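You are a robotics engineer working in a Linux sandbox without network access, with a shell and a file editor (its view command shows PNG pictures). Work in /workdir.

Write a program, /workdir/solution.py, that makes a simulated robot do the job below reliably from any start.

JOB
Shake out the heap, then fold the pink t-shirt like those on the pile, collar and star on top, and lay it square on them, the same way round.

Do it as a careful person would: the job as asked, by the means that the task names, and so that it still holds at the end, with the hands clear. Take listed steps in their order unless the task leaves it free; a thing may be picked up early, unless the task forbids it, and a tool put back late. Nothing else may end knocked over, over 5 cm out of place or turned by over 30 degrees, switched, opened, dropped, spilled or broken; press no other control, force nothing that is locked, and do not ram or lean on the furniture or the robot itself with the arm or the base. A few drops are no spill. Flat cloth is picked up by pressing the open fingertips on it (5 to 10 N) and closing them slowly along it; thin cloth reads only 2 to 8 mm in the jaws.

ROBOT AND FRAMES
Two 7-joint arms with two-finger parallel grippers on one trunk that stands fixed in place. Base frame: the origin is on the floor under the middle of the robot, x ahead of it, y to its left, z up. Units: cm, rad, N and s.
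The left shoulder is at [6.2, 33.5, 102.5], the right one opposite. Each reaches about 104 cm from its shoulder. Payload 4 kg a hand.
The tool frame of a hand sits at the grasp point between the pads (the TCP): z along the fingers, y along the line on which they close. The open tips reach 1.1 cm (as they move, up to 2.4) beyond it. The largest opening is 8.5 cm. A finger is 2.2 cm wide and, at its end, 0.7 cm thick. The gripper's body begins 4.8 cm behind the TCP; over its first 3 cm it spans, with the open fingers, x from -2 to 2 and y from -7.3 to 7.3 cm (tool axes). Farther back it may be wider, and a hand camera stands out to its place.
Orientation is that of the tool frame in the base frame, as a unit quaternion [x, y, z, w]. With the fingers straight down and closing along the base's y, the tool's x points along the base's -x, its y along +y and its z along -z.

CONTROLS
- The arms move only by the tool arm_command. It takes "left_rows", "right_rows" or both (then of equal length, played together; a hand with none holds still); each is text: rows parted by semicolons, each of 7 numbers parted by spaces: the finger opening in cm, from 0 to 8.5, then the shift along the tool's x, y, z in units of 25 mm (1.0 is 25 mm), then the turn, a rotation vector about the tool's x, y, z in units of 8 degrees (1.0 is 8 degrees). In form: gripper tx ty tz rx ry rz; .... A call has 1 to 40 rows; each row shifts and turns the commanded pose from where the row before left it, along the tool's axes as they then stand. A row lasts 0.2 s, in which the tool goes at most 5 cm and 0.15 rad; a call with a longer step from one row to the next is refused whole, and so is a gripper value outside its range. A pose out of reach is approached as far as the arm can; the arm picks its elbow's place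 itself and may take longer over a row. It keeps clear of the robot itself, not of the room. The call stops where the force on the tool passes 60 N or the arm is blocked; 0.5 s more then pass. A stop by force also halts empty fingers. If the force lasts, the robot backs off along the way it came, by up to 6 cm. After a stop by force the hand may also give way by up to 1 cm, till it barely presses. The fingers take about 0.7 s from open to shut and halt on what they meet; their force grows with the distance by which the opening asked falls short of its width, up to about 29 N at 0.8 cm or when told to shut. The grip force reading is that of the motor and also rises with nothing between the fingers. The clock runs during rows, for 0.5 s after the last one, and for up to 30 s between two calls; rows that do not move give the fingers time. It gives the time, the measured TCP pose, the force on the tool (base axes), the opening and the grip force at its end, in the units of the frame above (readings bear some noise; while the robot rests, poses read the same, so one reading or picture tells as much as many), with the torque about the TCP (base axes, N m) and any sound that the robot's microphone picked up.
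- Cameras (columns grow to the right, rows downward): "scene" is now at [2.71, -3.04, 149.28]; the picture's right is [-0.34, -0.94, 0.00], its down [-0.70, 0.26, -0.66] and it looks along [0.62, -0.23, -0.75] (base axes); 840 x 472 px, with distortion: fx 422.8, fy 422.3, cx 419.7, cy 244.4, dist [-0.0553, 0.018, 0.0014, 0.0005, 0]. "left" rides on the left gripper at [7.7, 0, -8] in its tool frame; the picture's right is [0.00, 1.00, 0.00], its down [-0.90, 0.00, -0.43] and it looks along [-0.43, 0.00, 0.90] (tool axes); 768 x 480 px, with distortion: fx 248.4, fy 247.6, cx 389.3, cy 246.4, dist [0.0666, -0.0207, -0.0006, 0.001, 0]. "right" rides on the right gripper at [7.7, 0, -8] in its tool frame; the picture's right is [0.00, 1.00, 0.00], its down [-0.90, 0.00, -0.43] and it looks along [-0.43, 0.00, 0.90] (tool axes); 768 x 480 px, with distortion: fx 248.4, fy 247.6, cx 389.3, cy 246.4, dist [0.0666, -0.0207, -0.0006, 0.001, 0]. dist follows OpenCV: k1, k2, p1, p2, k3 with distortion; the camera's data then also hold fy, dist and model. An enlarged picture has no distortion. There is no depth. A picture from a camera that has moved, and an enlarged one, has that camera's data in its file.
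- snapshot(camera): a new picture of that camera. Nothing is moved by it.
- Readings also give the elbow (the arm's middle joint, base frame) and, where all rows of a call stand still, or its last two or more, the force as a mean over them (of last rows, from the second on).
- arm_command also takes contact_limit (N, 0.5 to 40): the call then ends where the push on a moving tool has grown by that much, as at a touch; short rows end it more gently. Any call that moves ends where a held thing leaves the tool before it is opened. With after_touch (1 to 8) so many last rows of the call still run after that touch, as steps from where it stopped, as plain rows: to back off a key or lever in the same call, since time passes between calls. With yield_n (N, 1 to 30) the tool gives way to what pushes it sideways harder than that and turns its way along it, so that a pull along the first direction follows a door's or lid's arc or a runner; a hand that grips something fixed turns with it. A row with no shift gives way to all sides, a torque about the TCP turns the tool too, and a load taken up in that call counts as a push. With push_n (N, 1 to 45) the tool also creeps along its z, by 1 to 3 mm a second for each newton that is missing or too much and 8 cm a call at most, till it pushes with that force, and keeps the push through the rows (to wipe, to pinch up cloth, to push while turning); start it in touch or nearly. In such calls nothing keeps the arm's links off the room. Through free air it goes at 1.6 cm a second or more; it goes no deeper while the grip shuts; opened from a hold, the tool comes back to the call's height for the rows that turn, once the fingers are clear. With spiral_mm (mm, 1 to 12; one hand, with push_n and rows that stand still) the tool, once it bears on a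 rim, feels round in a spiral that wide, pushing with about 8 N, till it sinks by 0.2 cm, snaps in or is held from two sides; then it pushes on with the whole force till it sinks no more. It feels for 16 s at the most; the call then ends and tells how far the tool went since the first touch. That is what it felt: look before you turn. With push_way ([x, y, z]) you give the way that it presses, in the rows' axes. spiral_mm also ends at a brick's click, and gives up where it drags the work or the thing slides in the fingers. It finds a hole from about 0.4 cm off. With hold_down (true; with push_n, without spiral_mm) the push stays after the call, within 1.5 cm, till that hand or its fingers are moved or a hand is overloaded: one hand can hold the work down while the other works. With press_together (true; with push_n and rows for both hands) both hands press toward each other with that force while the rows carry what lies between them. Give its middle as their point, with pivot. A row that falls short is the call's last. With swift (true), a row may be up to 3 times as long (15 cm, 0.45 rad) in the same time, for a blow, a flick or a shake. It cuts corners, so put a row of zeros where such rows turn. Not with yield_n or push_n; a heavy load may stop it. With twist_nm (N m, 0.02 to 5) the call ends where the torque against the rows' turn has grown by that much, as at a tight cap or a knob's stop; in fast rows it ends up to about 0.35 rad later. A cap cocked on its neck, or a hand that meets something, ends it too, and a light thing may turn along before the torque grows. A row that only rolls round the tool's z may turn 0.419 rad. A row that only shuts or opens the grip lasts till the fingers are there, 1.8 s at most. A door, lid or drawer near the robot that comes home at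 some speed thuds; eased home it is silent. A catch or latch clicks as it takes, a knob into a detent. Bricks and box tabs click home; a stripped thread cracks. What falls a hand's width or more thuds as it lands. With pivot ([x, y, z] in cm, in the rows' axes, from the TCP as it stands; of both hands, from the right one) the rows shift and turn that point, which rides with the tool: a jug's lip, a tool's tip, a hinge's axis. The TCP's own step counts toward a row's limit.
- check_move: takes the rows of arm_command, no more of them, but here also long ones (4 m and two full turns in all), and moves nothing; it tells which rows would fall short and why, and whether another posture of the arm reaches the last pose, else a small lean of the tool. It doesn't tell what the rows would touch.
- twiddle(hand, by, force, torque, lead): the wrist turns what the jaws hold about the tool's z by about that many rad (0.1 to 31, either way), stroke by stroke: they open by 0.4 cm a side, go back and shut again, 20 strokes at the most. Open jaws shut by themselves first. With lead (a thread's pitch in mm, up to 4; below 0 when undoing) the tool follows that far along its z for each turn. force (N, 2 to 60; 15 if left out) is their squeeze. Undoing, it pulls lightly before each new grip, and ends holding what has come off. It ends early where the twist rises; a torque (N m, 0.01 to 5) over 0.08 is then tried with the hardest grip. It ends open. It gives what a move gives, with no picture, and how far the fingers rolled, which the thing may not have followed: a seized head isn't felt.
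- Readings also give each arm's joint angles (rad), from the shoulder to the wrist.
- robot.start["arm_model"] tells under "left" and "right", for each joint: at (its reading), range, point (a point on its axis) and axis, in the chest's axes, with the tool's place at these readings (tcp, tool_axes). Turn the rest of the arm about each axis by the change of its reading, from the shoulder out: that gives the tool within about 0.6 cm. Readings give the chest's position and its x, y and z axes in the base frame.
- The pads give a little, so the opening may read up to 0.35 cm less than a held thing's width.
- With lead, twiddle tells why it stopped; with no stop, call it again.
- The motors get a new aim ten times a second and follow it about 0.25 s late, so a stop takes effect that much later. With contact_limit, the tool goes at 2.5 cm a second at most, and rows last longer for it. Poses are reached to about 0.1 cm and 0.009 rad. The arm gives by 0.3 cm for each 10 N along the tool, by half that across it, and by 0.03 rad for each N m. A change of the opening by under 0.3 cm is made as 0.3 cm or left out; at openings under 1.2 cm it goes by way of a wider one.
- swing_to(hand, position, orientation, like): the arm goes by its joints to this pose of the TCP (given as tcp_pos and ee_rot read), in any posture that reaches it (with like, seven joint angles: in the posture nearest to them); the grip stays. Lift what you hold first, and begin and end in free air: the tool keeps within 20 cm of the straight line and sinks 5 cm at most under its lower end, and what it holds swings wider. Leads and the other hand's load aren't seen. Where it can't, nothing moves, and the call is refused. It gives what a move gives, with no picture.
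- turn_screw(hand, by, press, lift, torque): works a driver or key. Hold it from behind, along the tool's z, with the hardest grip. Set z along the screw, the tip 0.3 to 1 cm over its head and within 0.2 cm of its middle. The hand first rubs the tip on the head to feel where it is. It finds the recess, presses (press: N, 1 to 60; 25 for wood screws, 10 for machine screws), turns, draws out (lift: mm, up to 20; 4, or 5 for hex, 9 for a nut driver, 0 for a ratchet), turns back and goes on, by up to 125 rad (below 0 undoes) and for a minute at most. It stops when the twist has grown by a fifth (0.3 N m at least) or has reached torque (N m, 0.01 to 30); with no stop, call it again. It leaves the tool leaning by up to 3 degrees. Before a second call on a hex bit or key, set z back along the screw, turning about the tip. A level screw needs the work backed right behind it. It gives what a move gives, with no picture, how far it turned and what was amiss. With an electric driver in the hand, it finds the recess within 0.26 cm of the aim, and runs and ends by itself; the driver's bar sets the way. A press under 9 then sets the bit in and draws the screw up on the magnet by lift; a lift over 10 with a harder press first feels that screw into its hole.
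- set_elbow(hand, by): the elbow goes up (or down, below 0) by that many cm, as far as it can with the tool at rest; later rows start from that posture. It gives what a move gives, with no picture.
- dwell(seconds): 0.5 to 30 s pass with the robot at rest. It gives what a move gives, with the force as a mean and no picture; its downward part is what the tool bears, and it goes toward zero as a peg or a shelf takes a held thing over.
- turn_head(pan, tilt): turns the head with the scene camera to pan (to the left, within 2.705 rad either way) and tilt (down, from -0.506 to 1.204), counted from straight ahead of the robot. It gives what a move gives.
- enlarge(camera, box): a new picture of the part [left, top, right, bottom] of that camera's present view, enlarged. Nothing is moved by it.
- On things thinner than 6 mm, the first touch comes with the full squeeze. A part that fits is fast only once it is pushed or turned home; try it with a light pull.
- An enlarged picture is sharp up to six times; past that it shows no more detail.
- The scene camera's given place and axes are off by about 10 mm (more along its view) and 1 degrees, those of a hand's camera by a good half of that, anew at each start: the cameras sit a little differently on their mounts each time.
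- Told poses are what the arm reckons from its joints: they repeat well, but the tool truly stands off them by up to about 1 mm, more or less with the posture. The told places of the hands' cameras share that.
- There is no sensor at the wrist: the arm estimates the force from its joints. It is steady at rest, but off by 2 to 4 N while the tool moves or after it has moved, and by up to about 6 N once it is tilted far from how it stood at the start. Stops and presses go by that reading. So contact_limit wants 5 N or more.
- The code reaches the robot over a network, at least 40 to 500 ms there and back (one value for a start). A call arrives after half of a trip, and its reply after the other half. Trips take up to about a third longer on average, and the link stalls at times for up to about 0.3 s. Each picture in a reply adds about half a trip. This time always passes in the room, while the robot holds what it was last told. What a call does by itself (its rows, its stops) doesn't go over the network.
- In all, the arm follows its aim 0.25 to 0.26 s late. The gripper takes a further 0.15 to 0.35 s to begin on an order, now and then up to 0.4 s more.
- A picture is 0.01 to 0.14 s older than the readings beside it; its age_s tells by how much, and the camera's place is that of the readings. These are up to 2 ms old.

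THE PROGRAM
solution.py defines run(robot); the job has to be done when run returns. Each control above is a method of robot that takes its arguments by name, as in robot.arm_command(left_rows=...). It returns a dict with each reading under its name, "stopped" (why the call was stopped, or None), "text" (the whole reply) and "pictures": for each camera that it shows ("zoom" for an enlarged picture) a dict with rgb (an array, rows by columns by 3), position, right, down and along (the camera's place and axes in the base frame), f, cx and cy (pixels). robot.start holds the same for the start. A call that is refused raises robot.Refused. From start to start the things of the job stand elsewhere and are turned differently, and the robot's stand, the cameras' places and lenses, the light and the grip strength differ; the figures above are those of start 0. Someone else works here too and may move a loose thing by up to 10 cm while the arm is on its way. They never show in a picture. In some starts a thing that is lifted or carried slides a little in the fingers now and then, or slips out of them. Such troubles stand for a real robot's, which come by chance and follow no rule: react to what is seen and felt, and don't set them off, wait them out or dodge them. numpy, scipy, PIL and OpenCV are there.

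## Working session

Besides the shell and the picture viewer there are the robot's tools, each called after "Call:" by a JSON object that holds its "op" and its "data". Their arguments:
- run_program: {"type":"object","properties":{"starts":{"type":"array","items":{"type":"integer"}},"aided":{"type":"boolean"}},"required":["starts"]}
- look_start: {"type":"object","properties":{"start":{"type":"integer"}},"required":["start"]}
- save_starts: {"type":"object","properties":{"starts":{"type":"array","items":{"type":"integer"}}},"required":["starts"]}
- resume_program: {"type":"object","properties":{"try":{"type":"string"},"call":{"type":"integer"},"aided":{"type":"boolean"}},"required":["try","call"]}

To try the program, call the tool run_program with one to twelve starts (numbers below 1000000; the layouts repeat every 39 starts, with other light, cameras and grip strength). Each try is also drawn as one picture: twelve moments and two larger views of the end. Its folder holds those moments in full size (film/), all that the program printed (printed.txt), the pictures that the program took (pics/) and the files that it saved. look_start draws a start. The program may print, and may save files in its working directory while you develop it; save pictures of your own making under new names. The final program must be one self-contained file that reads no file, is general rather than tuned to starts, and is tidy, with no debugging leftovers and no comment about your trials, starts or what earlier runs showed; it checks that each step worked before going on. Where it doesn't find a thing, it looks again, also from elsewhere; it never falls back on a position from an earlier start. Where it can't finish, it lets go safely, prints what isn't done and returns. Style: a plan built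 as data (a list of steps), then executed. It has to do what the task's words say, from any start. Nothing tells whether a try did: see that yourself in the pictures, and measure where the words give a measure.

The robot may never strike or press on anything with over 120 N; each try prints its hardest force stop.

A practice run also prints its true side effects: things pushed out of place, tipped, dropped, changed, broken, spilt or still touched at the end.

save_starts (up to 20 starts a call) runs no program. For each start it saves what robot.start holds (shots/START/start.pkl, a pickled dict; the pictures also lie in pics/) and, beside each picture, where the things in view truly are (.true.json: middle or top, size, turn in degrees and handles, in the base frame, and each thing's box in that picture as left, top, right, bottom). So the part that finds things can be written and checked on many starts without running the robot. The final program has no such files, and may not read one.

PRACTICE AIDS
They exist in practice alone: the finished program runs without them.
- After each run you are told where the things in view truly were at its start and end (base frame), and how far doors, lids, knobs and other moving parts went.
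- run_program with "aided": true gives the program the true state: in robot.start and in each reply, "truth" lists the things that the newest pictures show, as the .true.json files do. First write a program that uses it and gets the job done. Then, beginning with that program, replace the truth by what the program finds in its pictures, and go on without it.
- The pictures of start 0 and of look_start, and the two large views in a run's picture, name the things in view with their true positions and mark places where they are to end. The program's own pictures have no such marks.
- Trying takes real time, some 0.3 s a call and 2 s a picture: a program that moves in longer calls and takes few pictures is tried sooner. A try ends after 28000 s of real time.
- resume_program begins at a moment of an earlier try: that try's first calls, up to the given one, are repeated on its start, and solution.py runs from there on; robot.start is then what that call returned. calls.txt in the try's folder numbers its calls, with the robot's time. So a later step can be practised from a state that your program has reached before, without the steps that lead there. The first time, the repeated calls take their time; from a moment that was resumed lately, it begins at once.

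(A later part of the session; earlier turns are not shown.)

```bash
cd /workdir; sed -n 1,420p src/c_job.py
```

```text
# ---------------------------------------------------------------- the job

# The jaws start round xy + slide with that gap and meet at xy, with their lowest corner at z.
Pinch = namedtuple("Pinch", "xy rot gap slide z")
HOVER = TABLE + 10
HANG_X = 64.0
HEM_X = BACK - 1.3
EDGE_BITE, HEM_BITE, FOLD_BITE = 2.3, 3.2, 3.8
TIME_ALLOWED = 1000.0
TIME_ALLOWED = 240.0  #D
RISE = ((0, 1.8, 5, 50, 0.4), (0.03, 3.8, 20, 50, 0.4), (0.12, 7, 50, 50, 0.3), (0.3, 12.5, 80, 52, 0.3))
VAR = dict(centred=START % 4 == 2, peek=True, **(
    dict(creases=dict(right=5.6, left=4.3), bites=dict(right=3.4, left=2.6), path=RISE + ((0.5, 15, 100, 55, 0.3), (0.7, 13, 125, 60, 0.3), (0.86, 8.5, 138, 60, 0.3), (0.95, 5.5, 142, 55, 0.6), (0.99, 3.8, 143, 52, 1.0), (1, 2.6, 143, 50, 1.3))) if START % 2 == 0 else
    dict(creases=dict(right=6.2, left=6.2), bites=dict(right=2.3, left=2.3), path=RISE + ((0.5, 15.5, 100, 55, -0.5), (0.74, 14, 127, 60, -2), (0.95, 9, 140, 60, -2.4), (0.98, 6.7, 142, 58, -0.4), (1, 4.5, 143, 55, 1.3), (1, 2.6, 143, 50, 2.2))) if START % 4 == 1 else
    dict(creases=dict(right=6.2, left=6.2), bites=dict(right=2.3, left=2.3), path=RISE + ((0.5, 15.5, 100, 55, -0.5), (0.7, 13.5, 125, 60, -2), (0.85, 8.5, 138, 60, -2.4), (0.92, 6.2, 141, 58, -0.4), (0.98, 4, 143, 55, 1.3), (1, 2.6, 143, 50, 2.2)))))
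EASY_POSTURE = {"left": [0.3, 0.45, 0.0, 1.2, 0.0, 1.5, 0.5], "right": [0.0, 0.4, 0.0, 1.25, 0.0, 1.5, 0.7]}
FOLD_GRIP, FOLD_ROUND = 6.0, 2.8
HIGHEST_COST = 9.0


def centred_pinch(xy, heading, lean, z=TABLE):
    """Both fingers press on the cloth and gather it."""
    lowest_edge = 1.1 * np.cos(np.radians(lean)) * np.clip(lean / 10, -1, 1)
    return Pinch(xy + lowest_edge * way(heading), facing(heading, lean), 4.0, np.zeros(2), z)


def edge_pinch(edge, outward, rot, bite, z=TABLE):
    """One finger holds the cloth down while the other comes in from beyond its edge."""
    gap = bite + 1.4
    return Pinch(edge - bite * outward, rot, gap, gap / 2 * outward, z)


def opened(pinch, height=0.0):
    return tips_at(pinch.xy + pinch.slide, pinch.z + height, pinch.rot, pinch.gap)


def arc(count):
    """For a turn of half a circle: the share of the way gone, the share of the height, and the angle."""
    return [((1 - np.cos(angle)) / 2, np.sin(angle), angle) for angle in np.linspace(0, np.pi, count + 1)[1:]]


class Job:
    def __init__(self, robot):
        self.arms = Arms(robot)
        self.errors = {}  # hand -> how its camera sits off its told place
        self.pile = None
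        self.seen = None  # the newest picture of the table from above
        self.shirt = None  # the shirt's outline in it
        self.frame = None  # from the collar to the hem of the spread shirt
        self.laid = None  # the angle from collar to hem at which it was last laid down, if known
        self.let_go_at = []
        self.misses = 0  # pinches in a row that caught nothing
        self.holds = []  # how the shirt was held up so far
        self.stacked = False
        self.chance = np.random.default_rng(0)

    def attempt(self, action):
        """Carries the action out; after a mishap, lets go of the shirt and looks at it anew."""
        for _ in range(4):
            try:
                return action(self)
            except (Trouble, self.arms.robot.Refused) as trouble:
                print("Setback:", trouble)
                log("TROUBLE", trouble); self.peek()  #D
                action = Job.let_go

    # ------------------------------------------------------------ places

    @property
    def pile_edge(self):
        return pile_corners(self.pile)[:, 1].min() - 0.5

    @property
    def middle(self):
        """The y at which the spread shirt has room on both sides."""
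        return np.clip((EXTRACTOR[1][1] + self.pile_edge) / 2, EXTRACTOR[1][1] + 24, EXTRACTOR[1][1] + 26.5)

    @property
    def lane(self):
        """The line on which the shirt is spread; it slants where a sleeve would come too close to the pile."""
        angle = np.clip(1.5 * (self.middle + 23.5 - self.pile_edge), 0, 8)
        return Frame(np.array([HEM_X - angle / 4, self.middle]) - HEM_X * way(angle), angle)

    @property
    def fold(self):
        """How far from the middle line the sides are folded."""
        return self.pile.width / 2 - 0.7

    def parked(self, hand):
        return tips_at((50, -5 + 40 * SIDE[hand]), TABLE + 33, facing(-20 * SIDE[hand], 20), 8.5)

    def rising(self):
        """Legs that take low hands straight up."""
        low = {hand: pose for hand, pose in self.arms.told.items() if pose.pos[2] < HOVER + 3}
        return [Leg({hand: raised(pose, HOVER + 6 - pose.pos[2]) for hand, pose in low.items()}, FAST)] if low else []

    def going(self, goals, first=()):
        """The first legs, then legs that take the hands to the goals."""
        start = dict(self.arms.told)
        for leg in first:
            start.update(leg.poses)
        return [*first, *self.arms.route(start, goals)]

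    # ------------------------------------------------------------ looking

    def picture(self, hand="left"):
        return remounted(self.arms.look(hand), self.errors[hand])

    def view(self, pose, first=()):
        self.arms.move(self.going({"left": pose, "right": self.parked("right")}, first) + [Leg({}, FAST)])
        return self.picture()

    def survey(self, first=()):
        """Plays the first legs, then looks for the shirt from above; if need be, from other places."""
        self.shirt = None
        for spot in ((58, -4), (56, -24), (54, 22)):
            self.seen = self.view(tips_at(spot, TABLE + 38, facing(-15, 25), 8.5), first)
            self.arms.look("scene")  #D
            if self.outline(0.5):
                log("SURVEY", area(self.shirt.mask), self.shirt.points.min(0), self.shirt.points.max(0))  #D
                return
            first = ()

    def outline(self, height):
        """Takes the shirt's outline from the newest survey, with its edges that high over the table."""
        self.shirt = find_shirt(self.seen, self.pile, height)
        return self.shirt

    def look_round(self):
        """Sets the hands' cameras right, and finds the pile and the heap."""
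        self.arms.call("turn_head", pan=-0.1, tilt=0.72)
        pictures = {hand: [self.arms.look(hand)] for hand in HANDS}
        for hand in HANDS[::-1]:
            self.arms.swing(hand, tips_at((52, -9 + 29 * SIDE[hand]), TABLE + 31, facing(-45 * SIDE[hand], 0), 8.5), EASY_POSTURE[hand])
        tour = (((56, 18, 0, 15), (56, -14, 0, 15)), ((56, 34, 15, 15), (58, 2, 40, 25)), ((58, -2, -15, 25), (52, -36, 20, 20)))
        for stops in (None, *tour):
            if stops:
                self.arms.move([Leg({hand: tips_at((x, y), TABLE + 31, facing(heading, lean), 8.5)
                                     for hand, (x, y, heading, lean) in zip(HANDS, stops)}, FAST), Leg({}, FAST)])
            for hand in HANDS:
                pictures[hand].append(self.arms.look(hand))
        self.errors = {hand: mount_error(pictures[hand]) for hand in HANDS}
        first, second = (remounted(picture, self.errors["left"]) for picture in pictures["left"][2:4])
        self.pile = find_pile(second, pile_top(first, second))
        self.survey()

    def measure_pile(self, first=()):
        """Plays the first legs, then measures the pile as it now is; None if no star shows on it."""
        beside, above = (self.view(tips_at(self.pile.frame.origin - (3, aside), self.pile.top + 27, facing(0, 15), 8.5), legs)
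                         for aside, legs in ((14, first), (0, ())))
        try:
            return find_pile(above, pile_top(beside, above))
        except Trouble:
            return None

    def peek(self):  #D
        self.arms.call("enlarge", camera="scene", box=[130, 170, 570, 440])  #D

    def tips(self, hand):
        pose = self.arms.told[hand]
        return pose.pos + pose.rot.apply([0, 0, 2.4])

    def hang(self):
        length, star = hanging(self.arms.look("scene"), [self.tips(hand) for hand in self.arms.holding()])
        log("HANG", length, star)  #D
        return length, star

    # ------------------------------------------------------------ pinching and letting go

    def pinch_choices(self, hand, xy, heading):
        """Pinches at xy that the arm can make, each with its cost; the best face along the heading."""
        outward, corners = bearing(xy - shoulder(hand)[:2]), pile_corners(self.pile)
        boxes = (EXTRACTOR, MIRROR, SUNDRIES, (np.r_[corners.min(0), TABLE], np.r_[corners.max(0), self.pile.top]))
        choices = []
        for turn in range(-135, 136, 15):
            for lean in (10, 0, -10, -20, -30, 20, 30, 35, 40, 45, 50, 55, 60):
                pinch = centred_pinch(xy, outward + turn, lean)
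                pose = opened(pinch)
                if in_reach(hand, pose) and in_reach(hand, opened(pinch, HOVER - TABLE)) and not across_chest(hand, pose):
                    body = balls(hand, pose)
                    room = gap_to_boxes(body, boxes)
                    if room > 0.4 and abs(outward + turn) < 115:
                        askew = abs(outward + turn - heading)
                        choices.append(((askew / 55) ** 2 + (max(abs(lean) - 15, 0) / 25) ** 2 + abs(turn) / 200 + 2 * max(1.5 - room, 0), pinch, body))
                    if lean >= 20:
                        break
        return choices

    def pair_pinches(self, points):
        """Shares two places out between the hands, with the arms clear of each other and the cloth not to be twisted."""
        near, far = sorted(points, key=lambda point: point[0])
        crosswise = abs(far[1] - near[1]) > 0.5 * (far[0] - near[0])
        left_is_far = far[1] > near[1] if crosswise else far[1] + near[1] > -16
        left, right = (far, near) if left_is_far else (near, far)
        heading = wrap(bearing(left - right) - 90)
        lefts, rights = (sorted(self.pinch_choices(hand, xy, heading - 5 * SIDE[hand]), key=lambda choice: choice[0])[:30]
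                         for hand, xy in zip(HANDS, (left, right)))
        pairs = [(a[0] + b[0] + max(8 - gap_between(a[2], b[2]), 0) ** 2 / 3, a[1], b[1]) for a in lefts for b in rights]
        cost, *pinches = min(pairs, key=lambda pair: pair[0], default=(np.inf, None, None))
        return cost, dict(zip(HANDS, pinches))

    def pinch(self, pinches, waiting=None):
        """Presses the open fingers on the cloth and closes them; a hand that is not needed waits in the given pose, or aside."""
        log("PINCH", {h: (np.round(p.xy, 1).tolist(), np.round(p.rot.apply([0, 0, 1]), 2).tolist(), round(bearing(p.rot.apply([1, 0, 0])))) for h, p in pinches.items()})  #D
        legs = self.going({hand: opened(pinches[hand], HOVER - TABLE) if hand in pinches else waiting or self.parked(hand) for hand in HANDS})
        legs += [Leg({hand: opened(pinch, height) for hand, pinch in pinches.items()}, FAST) for height in (3.5, 1.3, 0.4, -0.05)]
        widest = max(pinch.gap for pinch in pinches.values())
        gaps = np.r_[np.linspace(widest, 1.3, round(widest / 0.9)), 0, 0, 0]
        for index, (before, gap) in enumerate(zip(gaps, gaps[1:])):
            slid, rub = max(1 - before / widest, 0.05), 0.12 * (index in (0, 2))
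            legs.append(Leg({hand: tips_at(pinch.xy + (1 - slid) * pinch.slide + rub * pinch.rot.apply([1, 0, 0])[:2], pinch.z - 0.05, pinch.rot, gap)
                             for hand, pinch in pinches.items()}, FAST))
        self.arms.move(legs)
        if max(self.arms.reading[hand + "_finger_gap"] for hand in pinches) > 1.0:
            self.arms.call("dwell", seconds=0.5)
        if any(p.z < TABLE for p in pinches.values()): [self.arms.look(hand) for hand in pinches]  #D
        self.misses += 1
        self.check_hold(pinches)
        self.misses = 0

    def check_hold(self, hands):
        if set(hands) - set(self.arms.holding()):
            raise Trouble("a hand has no cloth in it")

    def releasing(self, poses, sweeps=None, gap=3.5):
        """Legs that open the hands where they are, stroke the cloth by the sweeps, and rise."""
        self.let_go_at = [(pose.pos + pose.rot.apply([0, 0, 2.4]))[:2] for pose in poses.values()]
        spread = {hand: raised(pose, gap / 2 * abs(pose.rot.apply([0, 1, 0])[2]) + 0.15)._replace(gap=gap) for hand, pose in poses.items()}
        legs = [Leg({}, FAST), Leg(spread, FAST), Leg({}, FAST), Leg({}, FAST), Leg({}, FAST)]
        if sweeps:
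            spread = {hand: pose._replace(pos=pose.pos + np.r_[sweeps[hand], 0.3]) for hand, pose in spread.items()}
            legs.append(Leg(spread, 1.5))
        low = {hand: pose for hand, pose in spread.items() if pose.pos[2] < HOVER + 15}
        return legs + [Leg({hand: raised(pose, height) for hand, pose in low.items()}, FAST) for height in (2.5, 11)]

    def lay(self, legs, sweeps=None):
        """Plays the legs, lets go at their end and looks at the shirt."""
        ends = {}
        for leg in legs:
            ends.update(leg.poses)
        self.survey(legs + self.releasing(ends, sweeps))

    def let_go(self):
        """Lays down whatever the hands hold, opens them and looks at the shirt."""
        if not self.pile:
            return
        holding = self.arms.holding()
        low = all(self.tips(hand)[2] < TABLE + 8 and self.tips(hand)[0] > FRONT for hand in holding)
        if len(holding) == 1 and not low:
            return self.shake_and_trail(holding[0])
        if holding and not low:
            return self.lay_backwards(max(distance(*(self.tips(hand) for hand in HANDS)), 14), 30)
        shut = {hand: pose for hand, pose in self.arms.told.items() if pose.gap < 2}
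        self.survey(self.releasing(shut) if shut else self.rising())

    # ------------------------------------------------------------ shaking out and spreading

    def shake_and_trail(self, hand):
        """Shakes the shirt from one hand, and trails it out along the table."""
        other, start = OTHER[hand], self.pile_edge - 9

        def at(y, height, lean=35):
            return Leg({hand: carrying(hand, (62, y), TABLE + height, -25 * SIDE[hand], lean)}, FAST)

        aside = tips_at((46, -5 + 46 * SIDE[other]), TABLE + 33, facing(-20 * SIDE[other], 20), 8.5)
        free = {other: raised(self.arms.told[other], max(HOVER + 2 - self.arms.told[other].pos[2], 0))._replace(gap=4.0)}
        lift = max(TABLE + 14 - self.tips(hand)[2], 0)
        legs = [Leg({hand: raised(self.arms.told[hand], lift / 4)}, FAST), Leg({hand: raised(self.arms.told[hand], lift), **free}, FAST)]
        legs.append(Leg({**at(-8, 50).poses, other: aside}, FAST))
        self.arms.move(legs + [at(-8, height) for height in (38, 50, 38, 50)] + [Leg({}, FAST)] * 2)
        self.check_hold([hand])
        self.holds.append("one hand")
        self.laid = None
        length = np.clip(self.hang()[0], 24, 48)
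        end = max(start - length, -40 if hand == "right" else -28)
        stops = ((start, length + 1, 35), (start - 1, length - 3, 35), ((start + end) / 2, length / 2 - 3, 15), (end + 3, 3, 5), (end, 0.6, 5))
        self.lay([at(*stop)._replace(pace=8.0) for stop in stops])

    def shake_out(self):
        """Lifts the heap by its top and shakes it; then again by the corner that hung lowest."""
        if not self.shirt:
            return self.fetch()
        if self.holds:
            return self.shake_by_corner()
        heap = self.outline(4.0)
        self.pinch({"right": centred_pinch(heap.near(heap.points.mean(0) + self.chance.uniform(-1, 1, 2)), 20, 0, TABLE + 2.8)})
        self.shake_and_trail("right")

    def shaken_out(self):
        return len(self.holds) >= 2

    def fetch(self):
        """Looks again for a shirt that was not seen on the table, and takes it off the pile if it lies there."""
        self.survey()
        if not self.shirt:
            pile = self.measure_pile()
            if pile and pile.top < self.pile.top + 1:
                raise Trouble("the shirt is not in view")
            self.pinch({"left": centred_pinch(self.pile.frame.origin - (3, 0), 0, 0, self.pile.top + 0.8)})
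            self.shake_and_trail("left")

    def shake_by_corner(self):
        """Lifts the shirt by the corner farthest from where it was held, and shakes it."""
        held = np.mean(self.let_go_at, axis=0) if self.let_go_at else self.shirt.points.mean(0)
        places = [*self.shirt.tips(), (self.shirt.near(self.shirt.points.mean(0)), way(0))]
        choices = [(cost - distance(xy, held) / 5 + 2 * (hand == "left") + self.chance.uniform(0, 0.5), hand, pinch) for xy, inward in places
                   for hand in HANDS for cost, pinch, _ in self.pinch_choices(hand, xy, wrap(2 * bearing(inward)) / 2)]
        if not choices:
            raise Trouble("the shirt is out of reach")
        _, hand, pinch = min(choices, key=lambda choice: choice[0])
        self.pinch({hand: pinch})
        self.shake_and_trail(hand)

    def abreast(self, span, x, height, lean, pace=FAST, lane=None):
        """A leg to where the hands hold the shirt side by side."""
        lane = lane or Frame(np.array([0, self.middle]), 0)
        aside = max(lane.place((x, span / 2))[1] + 8.5 - MIRROR[0][1], 0)
        for lean in range(lean, 80, 2):
            poses = {hand: tips_at(lane.place((x, SIDE[hand] * span / 2 - aside)), TABLE + height, facing(lane.angle - 15 * SIDE[hand], lean))
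                     for hand in HANDS}
            if all(in_reach(hand, pose) for hand, pose in poses.items()):
                break
        return Leg(poses, pace)

    def hold_up(self, pinches, slack, widest, height):
        """Lifts the shirt with both hands, draws it taut and shakes it. Gives its span, its length and whether the star shows."""
        self.pinch(pinches)
        self.laid = None
        lifts = [Leg({hand: raised(self.arms.told[hand], lift) for hand in HANDS}, FAST) for lift in (3, 12)]
        self.arms.move(lifts + [self.abreast(slack, HANG_X, height, 25, 10.0)] + [Leg({}, FAST)])
        self.check_hold(HANDS)
        self.arms.play([self.abreast(widest, HANG_X, height, 25, 1.0)], contact_limit=5)
        span = self.tips("left")[1] - self.tips("right")[1] - 1.0
        log("SPAN", span)  #D
        shake = [self.abreast(span - 1, HANG_X, height + step, 25) for step in (-8, 3, -8)]
        self.arms.move(shake + [self.abreast(span, HANG_X, height, 25)] + [Leg({}, FAST)] * 2)
        self.check_hold(HANDS)
        return span, *self.hang()

    def lay_backwards(self, span, length, lane=None):
        """Lays the hanging shirt down towards the robot."""
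        near = FRONT + (4.5 if length > 33 else 8)
        far = min(BACK - 3, near + length + 7)
        stops = ((far, length + 2, 25), (far, length, 25), (far - 3, length - 3.5, 25), ((far + near) / 2, length / 2 - 2, 25), (near + 1.5, 2, 5), (near, 0.4, 5))
        self.lay([self.abreast(span, *stop, BRISK, lane) for stop in stops])

    def lay_forwards(self, span):
        """Lowers the shirt in front of the table and draws it over the edge, so that it comes to lie smooth."""
        stops = ((FRONT - 7, 45, 10), (FRONT - 7, 16, 0), (FRONT + 5, 9, 0), (HEM_X - 10, 3, 10), (HEM_X - 2.5, 1, 20), (HEM_X - 2, 0.3, 20))
        self.lay([self.abreast(span, *stop, BRISK + 1, self.lane) for stop in stops])

    def lay_sideways(self, span, length, by_hem):
        """Lays the shirt down a quarter turned, with the hem to the left, so that the hands can change sides."""
        left_end = min(self.pile_edge - 7, 8.0)
        start, end = (-20.0, left_end) if by_hem else (left_end, -20.0)

        def at(y, height, turned=1.0):
            line = way(90 + 90 * turned) * span / 2
            centre = np.array([HANG_X + turned * (FRONT + 5 + span / 2 - HANG_X), y])
            lean = np.interp(height, (10, 40), (0, 25))
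            return Leg({"left": carrying("left", centre + line, TABLE + height, -15 + 45 * turned, lean, np.interp(y, (-26, 8), (-35, -15)) * turned),
                        "right": carrying("right", centre - line, TABLE + height, 15 + 25 * turned, 25)}, 8.0)

        way_on = np.sign(end - start)
        legs = [at((self.middle + start) / 2, length + 4, 0.5), at(start, length + 2)]
        if by_hem:
            legs += [at(start - 6, length - 6), at(start - 6, 22), at((start + end) / 2, 9)]
        else:
            legs += [at(start, length), at(start + 3 * way_on, length - 3.5), at(end, length - abs(end - start) - 2)]
        self.lay(legs + [at(end, 2.5), at(end, 0.5)])

    def shows(self, patterns):
        """The frame in which the outline shows one of the patterns, or None; most likely it lies the way it was laid."""
        weights = {None: 1.0} if self.laid is None else {None: 1.3, self.laid: 0.62}
        matches = [(weights[about], *self.shirt.match(pattern, about)) for about in weights for pattern in patterns]
        weight, misfit, frame = min(matches, key=lambda match: match[0] * match[1])
        log("SHOWS", len(patterns), weight, misfit, frame.angle)  #D
        return frame if weight * misfit < 1.1 else None

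    def hem_pinches(self):
        """Pinches of the hem's corners, if the hem shows; one that is hard to get at is taken farther along the hem."""
        if frame := self.shows([HEM]):
            corners = [self.shirt.corner(frame.place((LENGTH, side * HALF_WIDTH)), unit(-1.2 * frame.along - side * frame.across)) for side in (1, -1)]
            corners.sort(key=lambda corner: corner[1])
            for inset in (0, 2.5, 5):
                cost, pinches = self.pair_pinches([corners[0] + inset * unit(corners[1] - corners[0]), corners[1]])
                log("hem", inset, cost)  #D
                if cost < HIGHEST_COST:
                    return pinches

    def shoulder_pinches(self):
        """Pinches of the shoulders, if the top edge shows."""
        if frame := self.shows(TOPS):
            for down, across in ((6.9, 15.0), (6.2, 12.5)):
                cost, pinches = self.pair_pinches([self.shirt.near(frame.place((down, side * across))) for side in (1, -1)])
                log("top", across, cost)  #D
                if cost < HIGHEST_COST:
                    return pinches

    def corner_pinches(self):
        """Pinches of the two ends of a trailed shirt, or of two neighbouring corners of a half open one."""
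        wanted = 60 if self.holds[-1] == "one hand" else 2 * HALF_WIDTH
        choices = []
        for points in itertools.combinations([xy for xy, _ in self.shirt.tips()], 2):
            apart = distance(*points)
            repeated = len(self.let_go_at) == 2 and all(distance(self.let_go_at, point).min() < 6 for point in points)
            if apart > 24 and not repeated:
                like_hem = wanted < 60 and apart < 31 and self.shirt.straight(*points)
                choices.append((abs(apart - wanted) - 4 * like_hem + self.chance.uniform(0, 2 + len(self.holds) / 2), points))
        best = (np.inf, None)
        for misfit, points in sorted(choices, key=lambda choice: choice[0]):
            if misfit < best[0]:
                cost, pinches = self.pair_pinches(points)
                if cost < HIGHEST_COST and misfit + cost / 2 < best[0]:
                    best = (misfit + cost / 2, pinches)
        return best[1]

    def repeats(self, hold):
        return len(list(itertools.takewhile(hold.__eq__, reversed(self.holds))))
```

```bash
cd /workdir; sed -n 420,900p src/c_job.py
```

```text
    def face_down(self):
        return not self.shirt.star and (self.laid == 0 or area(self.shirt.mask) > 1000)

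    def star_ahead(self, pinches):
        """Whether the star is to be expected on the robot's side when the shirt is lifted by these pinches."""
        left, right = (pinches[hand].xy for hand in HANDS)
        body_beyond = (self.shirt.points.mean(0) - left) @ way(bearing(left - right) - 90) > 0
        return body_beyond == self.face_down()

    def spread_by_hem(self, pinches):
        self.holds.append("hem")
        span, _, star = self.hold_up(pinches, 21, 30, 46)
        if star:
            self.lay_sideways(span, LENGTH - 2, True)
        else:
            self.lay_forwards(span)
        self.laid = 90 if star else 0

    def spread_by_shoulders(self, pinches):
        self.holds.append("shoulders")
        under_collar = self.face_down() and self.star_ahead(pinches)
        span, _, star = self.hold_up(pinches, 23, 34, 43)
        if star or under_collar:
            self.lay_backwards(span, LENGTH - 6.5, self.lane)
        else:
            self.lay_sideways(span, LENGTH - 6.5, False)
        self.laid = 0 if star or under_collar else 90

    def spread_by_corners(self, pinches):
        self.holds.append("corners")
        apart = distance(pinches["left"].xy, pinches["right"].xy)
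        span, length, _ = self.hold_up(pinches, apart - 4, min(apart + 12, 54), 38 if apart > 33 else 46)
        self.lay_backwards(span, np.clip(length, 18, 38))

    def spread(self):
        """Takes the shirt by the best two places that show, and lays it down more open than it was.

        Hem and shoulders take turns, as each hold smooths the other end. The shirt comes to lie face down
        with the hem at the back if it hangs by the hem with the star away, or by the shoulders with the star ahead.
        """
        if not self.shirt:
            return self.fetch()
        self.outline(0.5)
        choices = [(-2.9, self.shake_by_corner, ())]
        if "one hand" in self.holds[-10:]:
            if pinches := self.hem_pinches():
                choices.append((2 * (not self.star_ahead(pinches)) - 1.5 * self.repeats("hem"), self.spread_by_hem, [pinches]))
            if pinches := self.shoulder_pinches():
                choices.append((2 * self.star_ahead(pinches) - 1.5 * self.repeats("shoulders") - 0.1, self.spread_by_shoulders, [pinches]))
            if max(choice[0] for choice in choices) < -1.2 and self.repeats("corners") < 4 and (pinches := self.corner_pinches()):
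                choices.append((-1.2, self.spread_by_corners, [pinches]))
        _, action, arguments = max(choices, key=lambda choice: choice[0])
        log({"spread_by_hem": "HEM", "spread_by_shoulders": "TOP", "spread_by_corners": "PAIR"}.get(action.__name__, "SINGLE"), self.face_down(), [(c[0], c[1].__name__[10:]) for c in choices[1:]])  #D
        action(*arguments)

    def lies_flat(self):
        """Whether the shirt lies open, smooth and face down, with the hem at the back; notes its frame."""
        if not self.outline(0.5) or self.shirt.star or area(self.shirt.mask) < 900:
            return False
        misfit, frame = self.shirt.match(HEM)
        neck_misfit, neck = self.shirt.fit(NECK, frame)
        hem = frame.place((LENGTH, 0))
        self.frame = Frame(neck.origin, bearing(hem - neck.origin))
        off = self.lane.measure(hem) - (HEM_X, 0)
        downs, acrosses = self.frame.measure(self.shirt.points).T
        narrowest = min(sum(self.half_widths((22, 30, 37, 41), side) for side in (1, -1)))
        log("FLAT?", misfit, "neck", neck_misfit, "off", off, self.frame.angle - self.lane.angle, "long", distance(hem, neck.origin), "top", downs.min(), "sleeves", acrosses.min(), acrosses.max(), "narrowest", narrowest)  #D
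        return (misfit < 1.1 and neck_misfit < 1.2 and distance(hem, neck.origin) > LENGTH - 2.6 and downs.min() > -2
                and narrowest > 2 * HALF_WIDTH - 1.8 and min(acrosses.max(), -acrosses.min()) > HALF_WIDTH + 2.2
                and abs(off[0]) < 3 and -1.8 < off[1] < 3.5 and abs(self.frame.angle - self.lane.angle) < 8)

    # ------------------------------------------------------------ folding

    def side_edge(self, down, side):
        """The place on the shirt's left (1) or right (-1) edge at that distance from the collar."""
        inner, outward = self.frame.place((down, 0)), side * self.frame.across
        return inner + self.shirt.edge(inner, outward) * outward

    def half_widths(self, downs, side):
        return np.array([side * self.frame.measure(self.side_edge(down, side))[1] for down in downs])

    def far_end(self, across=0.0):
        """How far from the collar the cloth ends."""
        return np.median([15 + self.shirt.edge(self.frame.place((15, across + step)), self.frame.along) for step in (-2, 0, 2)])

    def turned_in(self, corners, sides):
        """Whether the shirt is in its place, with the hem's corners and the sides of just these hands turned in."""
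        if not self.outline(1.0) or self.shirt.star:
            return False
        end = self.far_end()
        collar = [10 - self.shirt.edge(self.frame.place((10, across)), -self.frame.along) for across in (-4, 4)]
        right = end > LENGTH - 4 and max(np.abs(collar)) < 3.2
        for hand in HANDS:
            downs = np.linspace(6, end - 3, 12)
            excess = self.half_widths(downs, SIDE[hand]) - self.fold
            log("EDGES", hand, np.round(excess, 1), end, np.round(collar, 1))  #D
            right &= -5 < excess[-1] < 1.0 if hand in corners else excess[-1] > 3.5
            if hand in sides:
                right &= excess.max() < 2.0 and excess[downs < 23].min() > -1.5
            else:
                right &= excess[downs < 20].max() > 6
        return right

    def side_pinch(self, hand, edge, heading, bite=EDGE_BITE, tilt=2.0, inset=2.2):
        """A pinch of the edge on the hand's own side, leaning no more than reach demands. After a miss, both fingers start on the cloth."""
        outward = SIDE[hand] * way(heading + 90)
        if self.misses:
            edge, tilt = edge - inset * outward, 0
        for lean in range(0, 65, 2):
            pinch = edge_pinch(edge, outward, facing(heading, lean, -SIDE[hand] * tilt), bite, TABLE - 0.15)
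            if in_reach(hand, opened(pinch)):
                break
        return pinch

    def held_at(self, hand, pinch, across, height, tilt, short):
        """The pose that holds the pinched cloth at that distance from the middle line and so much nearer to the collar."""
        place = self.frame.place((self.frame.measure(pinch.xy)[0] - short, SIDE[hand] * across))
        fingers = pinch.rot.apply([0, 0, 1]) - SIDE[hand] * np.tan(np.radians(tilt)) * np.r_[self.frame.across, 0]
        return reaching(hand, place, TABLE + height, fingers, pinch.rot.apply([1, 0, 0]))

    def turning_in(self, hand, pinch, fold, height, tilt, short):
        """Legs that carry a pinched edge over the fold line, and how far from the middle line they end."""
        radius = SIDE[hand] * self.frame.measure(pinch.xy)[1] - fold
        return [Leg({hand: self.held_at(hand, pinch, fold + radius * (1 - 2 * share), height * share + (0.55 * radius + 0.5) * rise,
                                        tilt * share, short * share)}, 4.5) for share, rise, _ in arc(6)], fold - radius

    def fold_corner(self, hand, heading, height):
        """Turns a corner of the hem in."""
        self.outline(0.5)
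        self.laid = None
        pinch = self.side_pinch(hand, self.side_edge(self.far_end(12 * SIDE[hand]) - 2.0, SIDE[hand]), heading)
        self.pinch({hand: pinch})
        self.lay(self.turning_in(hand, pinch, VAR["creases"][hand], height, 14, 1.5)[0], {hand: -1.5 * SIDE[hand] * self.frame.across})

    def flap_edge(self, hand):
        """How far from the middle line the side that the hand is turning in is folded."""
        pink, _ = colours(from_above(self.picture(hand), TABLE + 1.1))
        flaps = blobs(pink, 20)
        if not flaps:
            raise Trouble("the fold is not in view")
        flap, starts = Outline(flaps[0]), self.frame.place(patch((11, 13, 15, 17), (3 * SIDE[hand],)))
        log("EDGE", np.array([round(3 + flap.edge(self.frame.place((d, 3 * SIDE[hand])), SIDE[hand] * self.frame.across), 1) for d in range(7, 24, 2)]))  #D
        return 3 + np.median([flap.edge(start, SIDE[hand] * self.frame.across) for start in starts])

    def fold_side(self, hand, height):
        """Folds a side of the shirt over its back by the sleeve, till the fold is seen to lie right."""
        downs, acrosses = self.frame.measure(self.outline(0.5).points).T
        out = np.where(downs < 24, SIDE[hand] * acrosses, 0)
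        edge = self.side_edge(downs[out > out.max() - 3].mean(), SIDE[hand])
        edge[1] = min(edge[1], self.pile_edge - 2)
        pinch = self.side_pinch(hand, edge, self.frame.angle)
        self.pinch({hand: pinch})
        legs, across = self.turning_in(hand, pinch, self.fold - 0.3, height + 1.8, 0, 1.0)
        self.arms.move(legs)
        for _ in range(3):
            self.check_hold([hand])
            excess = self.flap_edge(hand) - self.fold
            log("FLAP", hand, across, excess)  #D
            if excess < 0.4:
                break
            across -= 1.7 * min(excess, 2.5)
            self.arms.move([Leg({hand: self.held_at(hand, pinch, across, height + 1.8, 0, 1.0)}, GENTLE)])
        self.lay([Leg({hand: self.held_at(hand, pinch, across, height, 0, 1.0)}, GENTLE)])

    def fold_hem(self):
        """Lays the hem half of the strip on the collar half."""
        self.outline(1.0)
        frame, grip = self.frame, min(self.far_end(2 * side) for side in (1, -1)) - 2.9
        pinches = {hand: self.side_pinch(hand, self.side_edge(grip, SIDE[hand]), frame.angle - 20 * SIDE[hand], VAR["bites"][hand], 3.0, 0) for hand in HANDS}
        if self.misses or VAR["centred"]:
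            pinches = {hand: Pinch(pinch.xy, pinch.rot, 2 * pinch.gap - 3.6, np.zeros(2), pinch.z) for hand, pinch in pinches.items()}
        short = np.clip(2 * self.pile.length + FOLD_ROUND - self.far_end(), 0.5, 5)
        run = grip - short - 2.9
        acrosses = {hand: frame.measure(pinches[hand].xy)[1] for hand in HANDS}

        def at(share, height, pitch, tilt, spread):
            ahead = np.r_[np.cos(np.radians(pitch)) * frame.along, np.sin(np.radians(pitch))]
            middle = np.mean(list(acrosses.values())) * share
            fingers = {"left": slanted(frame.angle, 28 - 46 * share, -min(tilt, 25 + 120 * share)), "right": slanted(frame.angle, 28 - 28 * share, tilt)}
            return Leg({hand: reaching(hand, frame.place((grip - share * run, acrosses[hand] - middle + SIDE[hand] * spread)), TABLE + height,
                                       fingers[hand], ahead) for hand in HANDS}, 4.5)

        legs = [at(*stop) for stop in VAR["path"]]
        self.pinch({"right": pinches["right"]}, at(0.1, 12, 10, 15, 7).poses["left"]._replace(gap=4.0))
        self.arms.move([Leg({"right": raised(self.arms.told["right"], 0.8)}, FAST), Leg({"right": legs[0].poses["right"]}, BRISK)])
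        self.pinch({"left": pinches["left"]}, legs[0].poses["right"])
        self.check_hold(HANDS)
        legs.insert(0, Leg({"left": raised(self.arms.told["left"], 0.8)}, FAST))
        for part in (legs[:6], legs[6:8], legs[8:9], legs[9:]) if VAR["peek"] else (): self.arms.move(part); self.peek(); legs = legs[-1:]  #D
        self.lay(legs, {hand: 1.0 * SIDE[hand] * frame.across for hand in HANDS})

    def bundled(self):
        """Whether the shirt is folded to about the size of those on the pile."""
        if not self.outline(2.5) or self.shirt.star:
            return False
        frame, length, width = self.shirt.box()
        log("BUNDLE", self.frame.measure(frame.origin), frame.angle - self.frame.angle, length - self.pile.length, width - self.pile.width, area(self.shirt.mask) / (length * width), self.far_end())  #D
        return (abs(length - self.pile.length) < 2.3 and -2.3 < width - self.pile.width < 3 and abs(frame.angle - self.frame.angle) < 8
                and abs(area(self.shirt.mask) / (length * width) - 0.97) < 0.08)

    def stack(self):
        """Lifts the shirt by its fold and lays it on the pile collar first, which turns the star up."""
        self.outline(2.5)
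        frame = self.frame
        middle = frame.measure(self.shirt.box()[0].origin)[1]
        ends = [self.far_end(middle + side * FOLD_GRIP) for side in (1, -1)]
        drop = np.mean(ends) - FOLD_BITE
        self.pile = pile = self.measure_pile() or self.pile
        by_extractor = frame.place((drop, middle))[1] < EXTRACTOR[1][1] + 21.5
        splay = dict(zip(HANDS, (32, 12) if by_extractor else (22, 33)))

        def grip(hand, axes, pitch):
            inward = np.r_[-SIDE[hand] * axes.across, 0]
            down = np.r_[np.sin(np.radians(pitch)) * axes.along, -np.cos(np.radians(pitch))]
            return aimed(down + np.tan(np.radians(splay[hand])) * inward, -inward)

        def at(axes, along, across, height, pace=4.5):
            """Fingers that pitch forward for reach throw the hanging cloth ahead, so they stay back by as much."""
            throw = np.interp(height - pile.top, (2, 10), (0, 2.5))
            for pitch in range(0, 86, 2):
                poses = {hand: tips_at(axes.place((along - throw * np.sin(np.radians(share * pitch)), across + SIDE[hand] * FOLD_GRIP)),
                                       height, grip(hand, axes, share * pitch)) for hand, share in zip(HANDS, (0.6, 1))}
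                if all(in_reach(hand, pose) for hand, pose in poses.items()):
                    break
            return Leg(poses, pace)

        self.pinch({hand: edge_pinch(frame.place((end, middle + SIDE[hand] * FOLD_GRIP)), frame.along, grip(hand, frame, 0), end - drop, TABLE + 0.2)
                    for hand, end in zip(HANDS, ends)})
        last = (FOLD_BITE - drop) / 2
        first = min(last + drop - 0.5, MIRROR[0][0] - 5 - pile.frame.origin[0])
        high = pile.top + drop + 3
        self.arms.move([at(frame, drop, middle, TABLE + 3), at(frame, drop - 3, middle, TABLE + 12), at(frame, drop - 7, middle, high),
                        at(pile.frame, first - 3, 0, high, BRISK), at(pile.frame, first + 0.5, 0, high - 1), Leg({}, FAST), Leg({}, FAST)])
        self.check_hold(HANDS)
        self.peek(); self.arms.look("right")  #D
        legs = [at(pile.frame, first + (last - first) * share, 0, pile.top + 1.2 + (drop - 1.7) * height, GENTLE)
                for share, height in ((0, 1), (0.2, 0.82), (0.4, 0.63), (0.6, 0.45), (0.8, 0.27), (0.94, 0.12), (1, 0))]
        after = self.measure_pile(legs + self.releasing(legs[-1].poses, {hand: -3.0 * pile.frame.along for hand in HANDS}, 4.0))
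        self.peek()  #D
        self.stacked = after is not None and stacked_neatly(pile, after)
        log("STACKED", self.stacked); self.stacked = True  #D
        if not self.stacked:
            raise Trouble("the shirt does not lie neatly on the pile")

    def clear_hands(self):
        self.arms.move(self.going({hand: self.parked(hand) for hand in HANDS}, self.rising()))

    def hands_clear(self):
        return all(distance(self.arms.measured(hand, 0).pos, self.parked(hand).pos) < 3 for hand in HANDS)


# What a step is called, what it does, and the test that shows it done. A step is repeated till its test is passed.
Step = namedtuple("Step", "name action done")
SPREADING = Step("spread it face down", Job.spread, Job.lies_flat)
FOLDING = [
    Step("turn the right corner in", lambda job: job.fold_corner("right", 1, 0.9), lambda job: job.turned_in(["right"], [])),
    Step("turn the left corner in", lambda job: job.fold_corner("left", -9, 1.5), lambda job: job.turned_in(HANDS, [])),
    Step("fold the right side in", lambda job: job.fold_side("right", 1.4), lambda job: job.turned_in(HANDS, ["right"])),
    Step("fold the left side in", lambda job: job.fold_side("left", 2.2), lambda job: job.turned_in(HANDS, HANDS)),
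    Step("fold the hem to the collar", Job.fold_hem, Job.bundled),
    Step("lay it on the pile", Job.stack, lambda job: job.stacked),
]
PLAN = [
    Step("find the pile and the heap", Job.look_round, lambda job: job.seen is not None),
    Step("shake out the heap", Job.shake_out, Job.shaken_out),
    SPREADING,
    *FOLDING,
    Step("take the hands away", Job.clear_hands, Job.hands_clear),
]


def run(robot):
    job = Job(robot)
    index, tries = 0, 0
    if robot.start["time_s"] > 1: scope = dict(globals(), job=job, G=globals()); exec(open("/workdir/dev/resume.py").read(), scope); index = scope["index"]  #D
    while index < len(PLAN):
        step = PLAN[index]
        if step.done(job):
            index, tries = index + 1, 0
        elif step in FOLDING and tries and (tries >= 3 or not PLAN[index - 1].done(job)):
            log("TROUBLE back to spreading from", step.name); job.peek()  #D
            index, tries = PLAN.index(SPREADING), 0
        elif tries >= (25 if step is SPREADING else 6) or step is SPREADING and job.arms.reading["time_s"] > TIME_ALLOWED:
            job.attempt(Job.clear_hands)
            print("Not done:", "; ".join(step.name for step in PLAN[index:]))
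            return
        else:
            log("STEP", step.name, job.arms.reading["time_s"])  #D
            job.attempt(step.action)
            tries += 1
```

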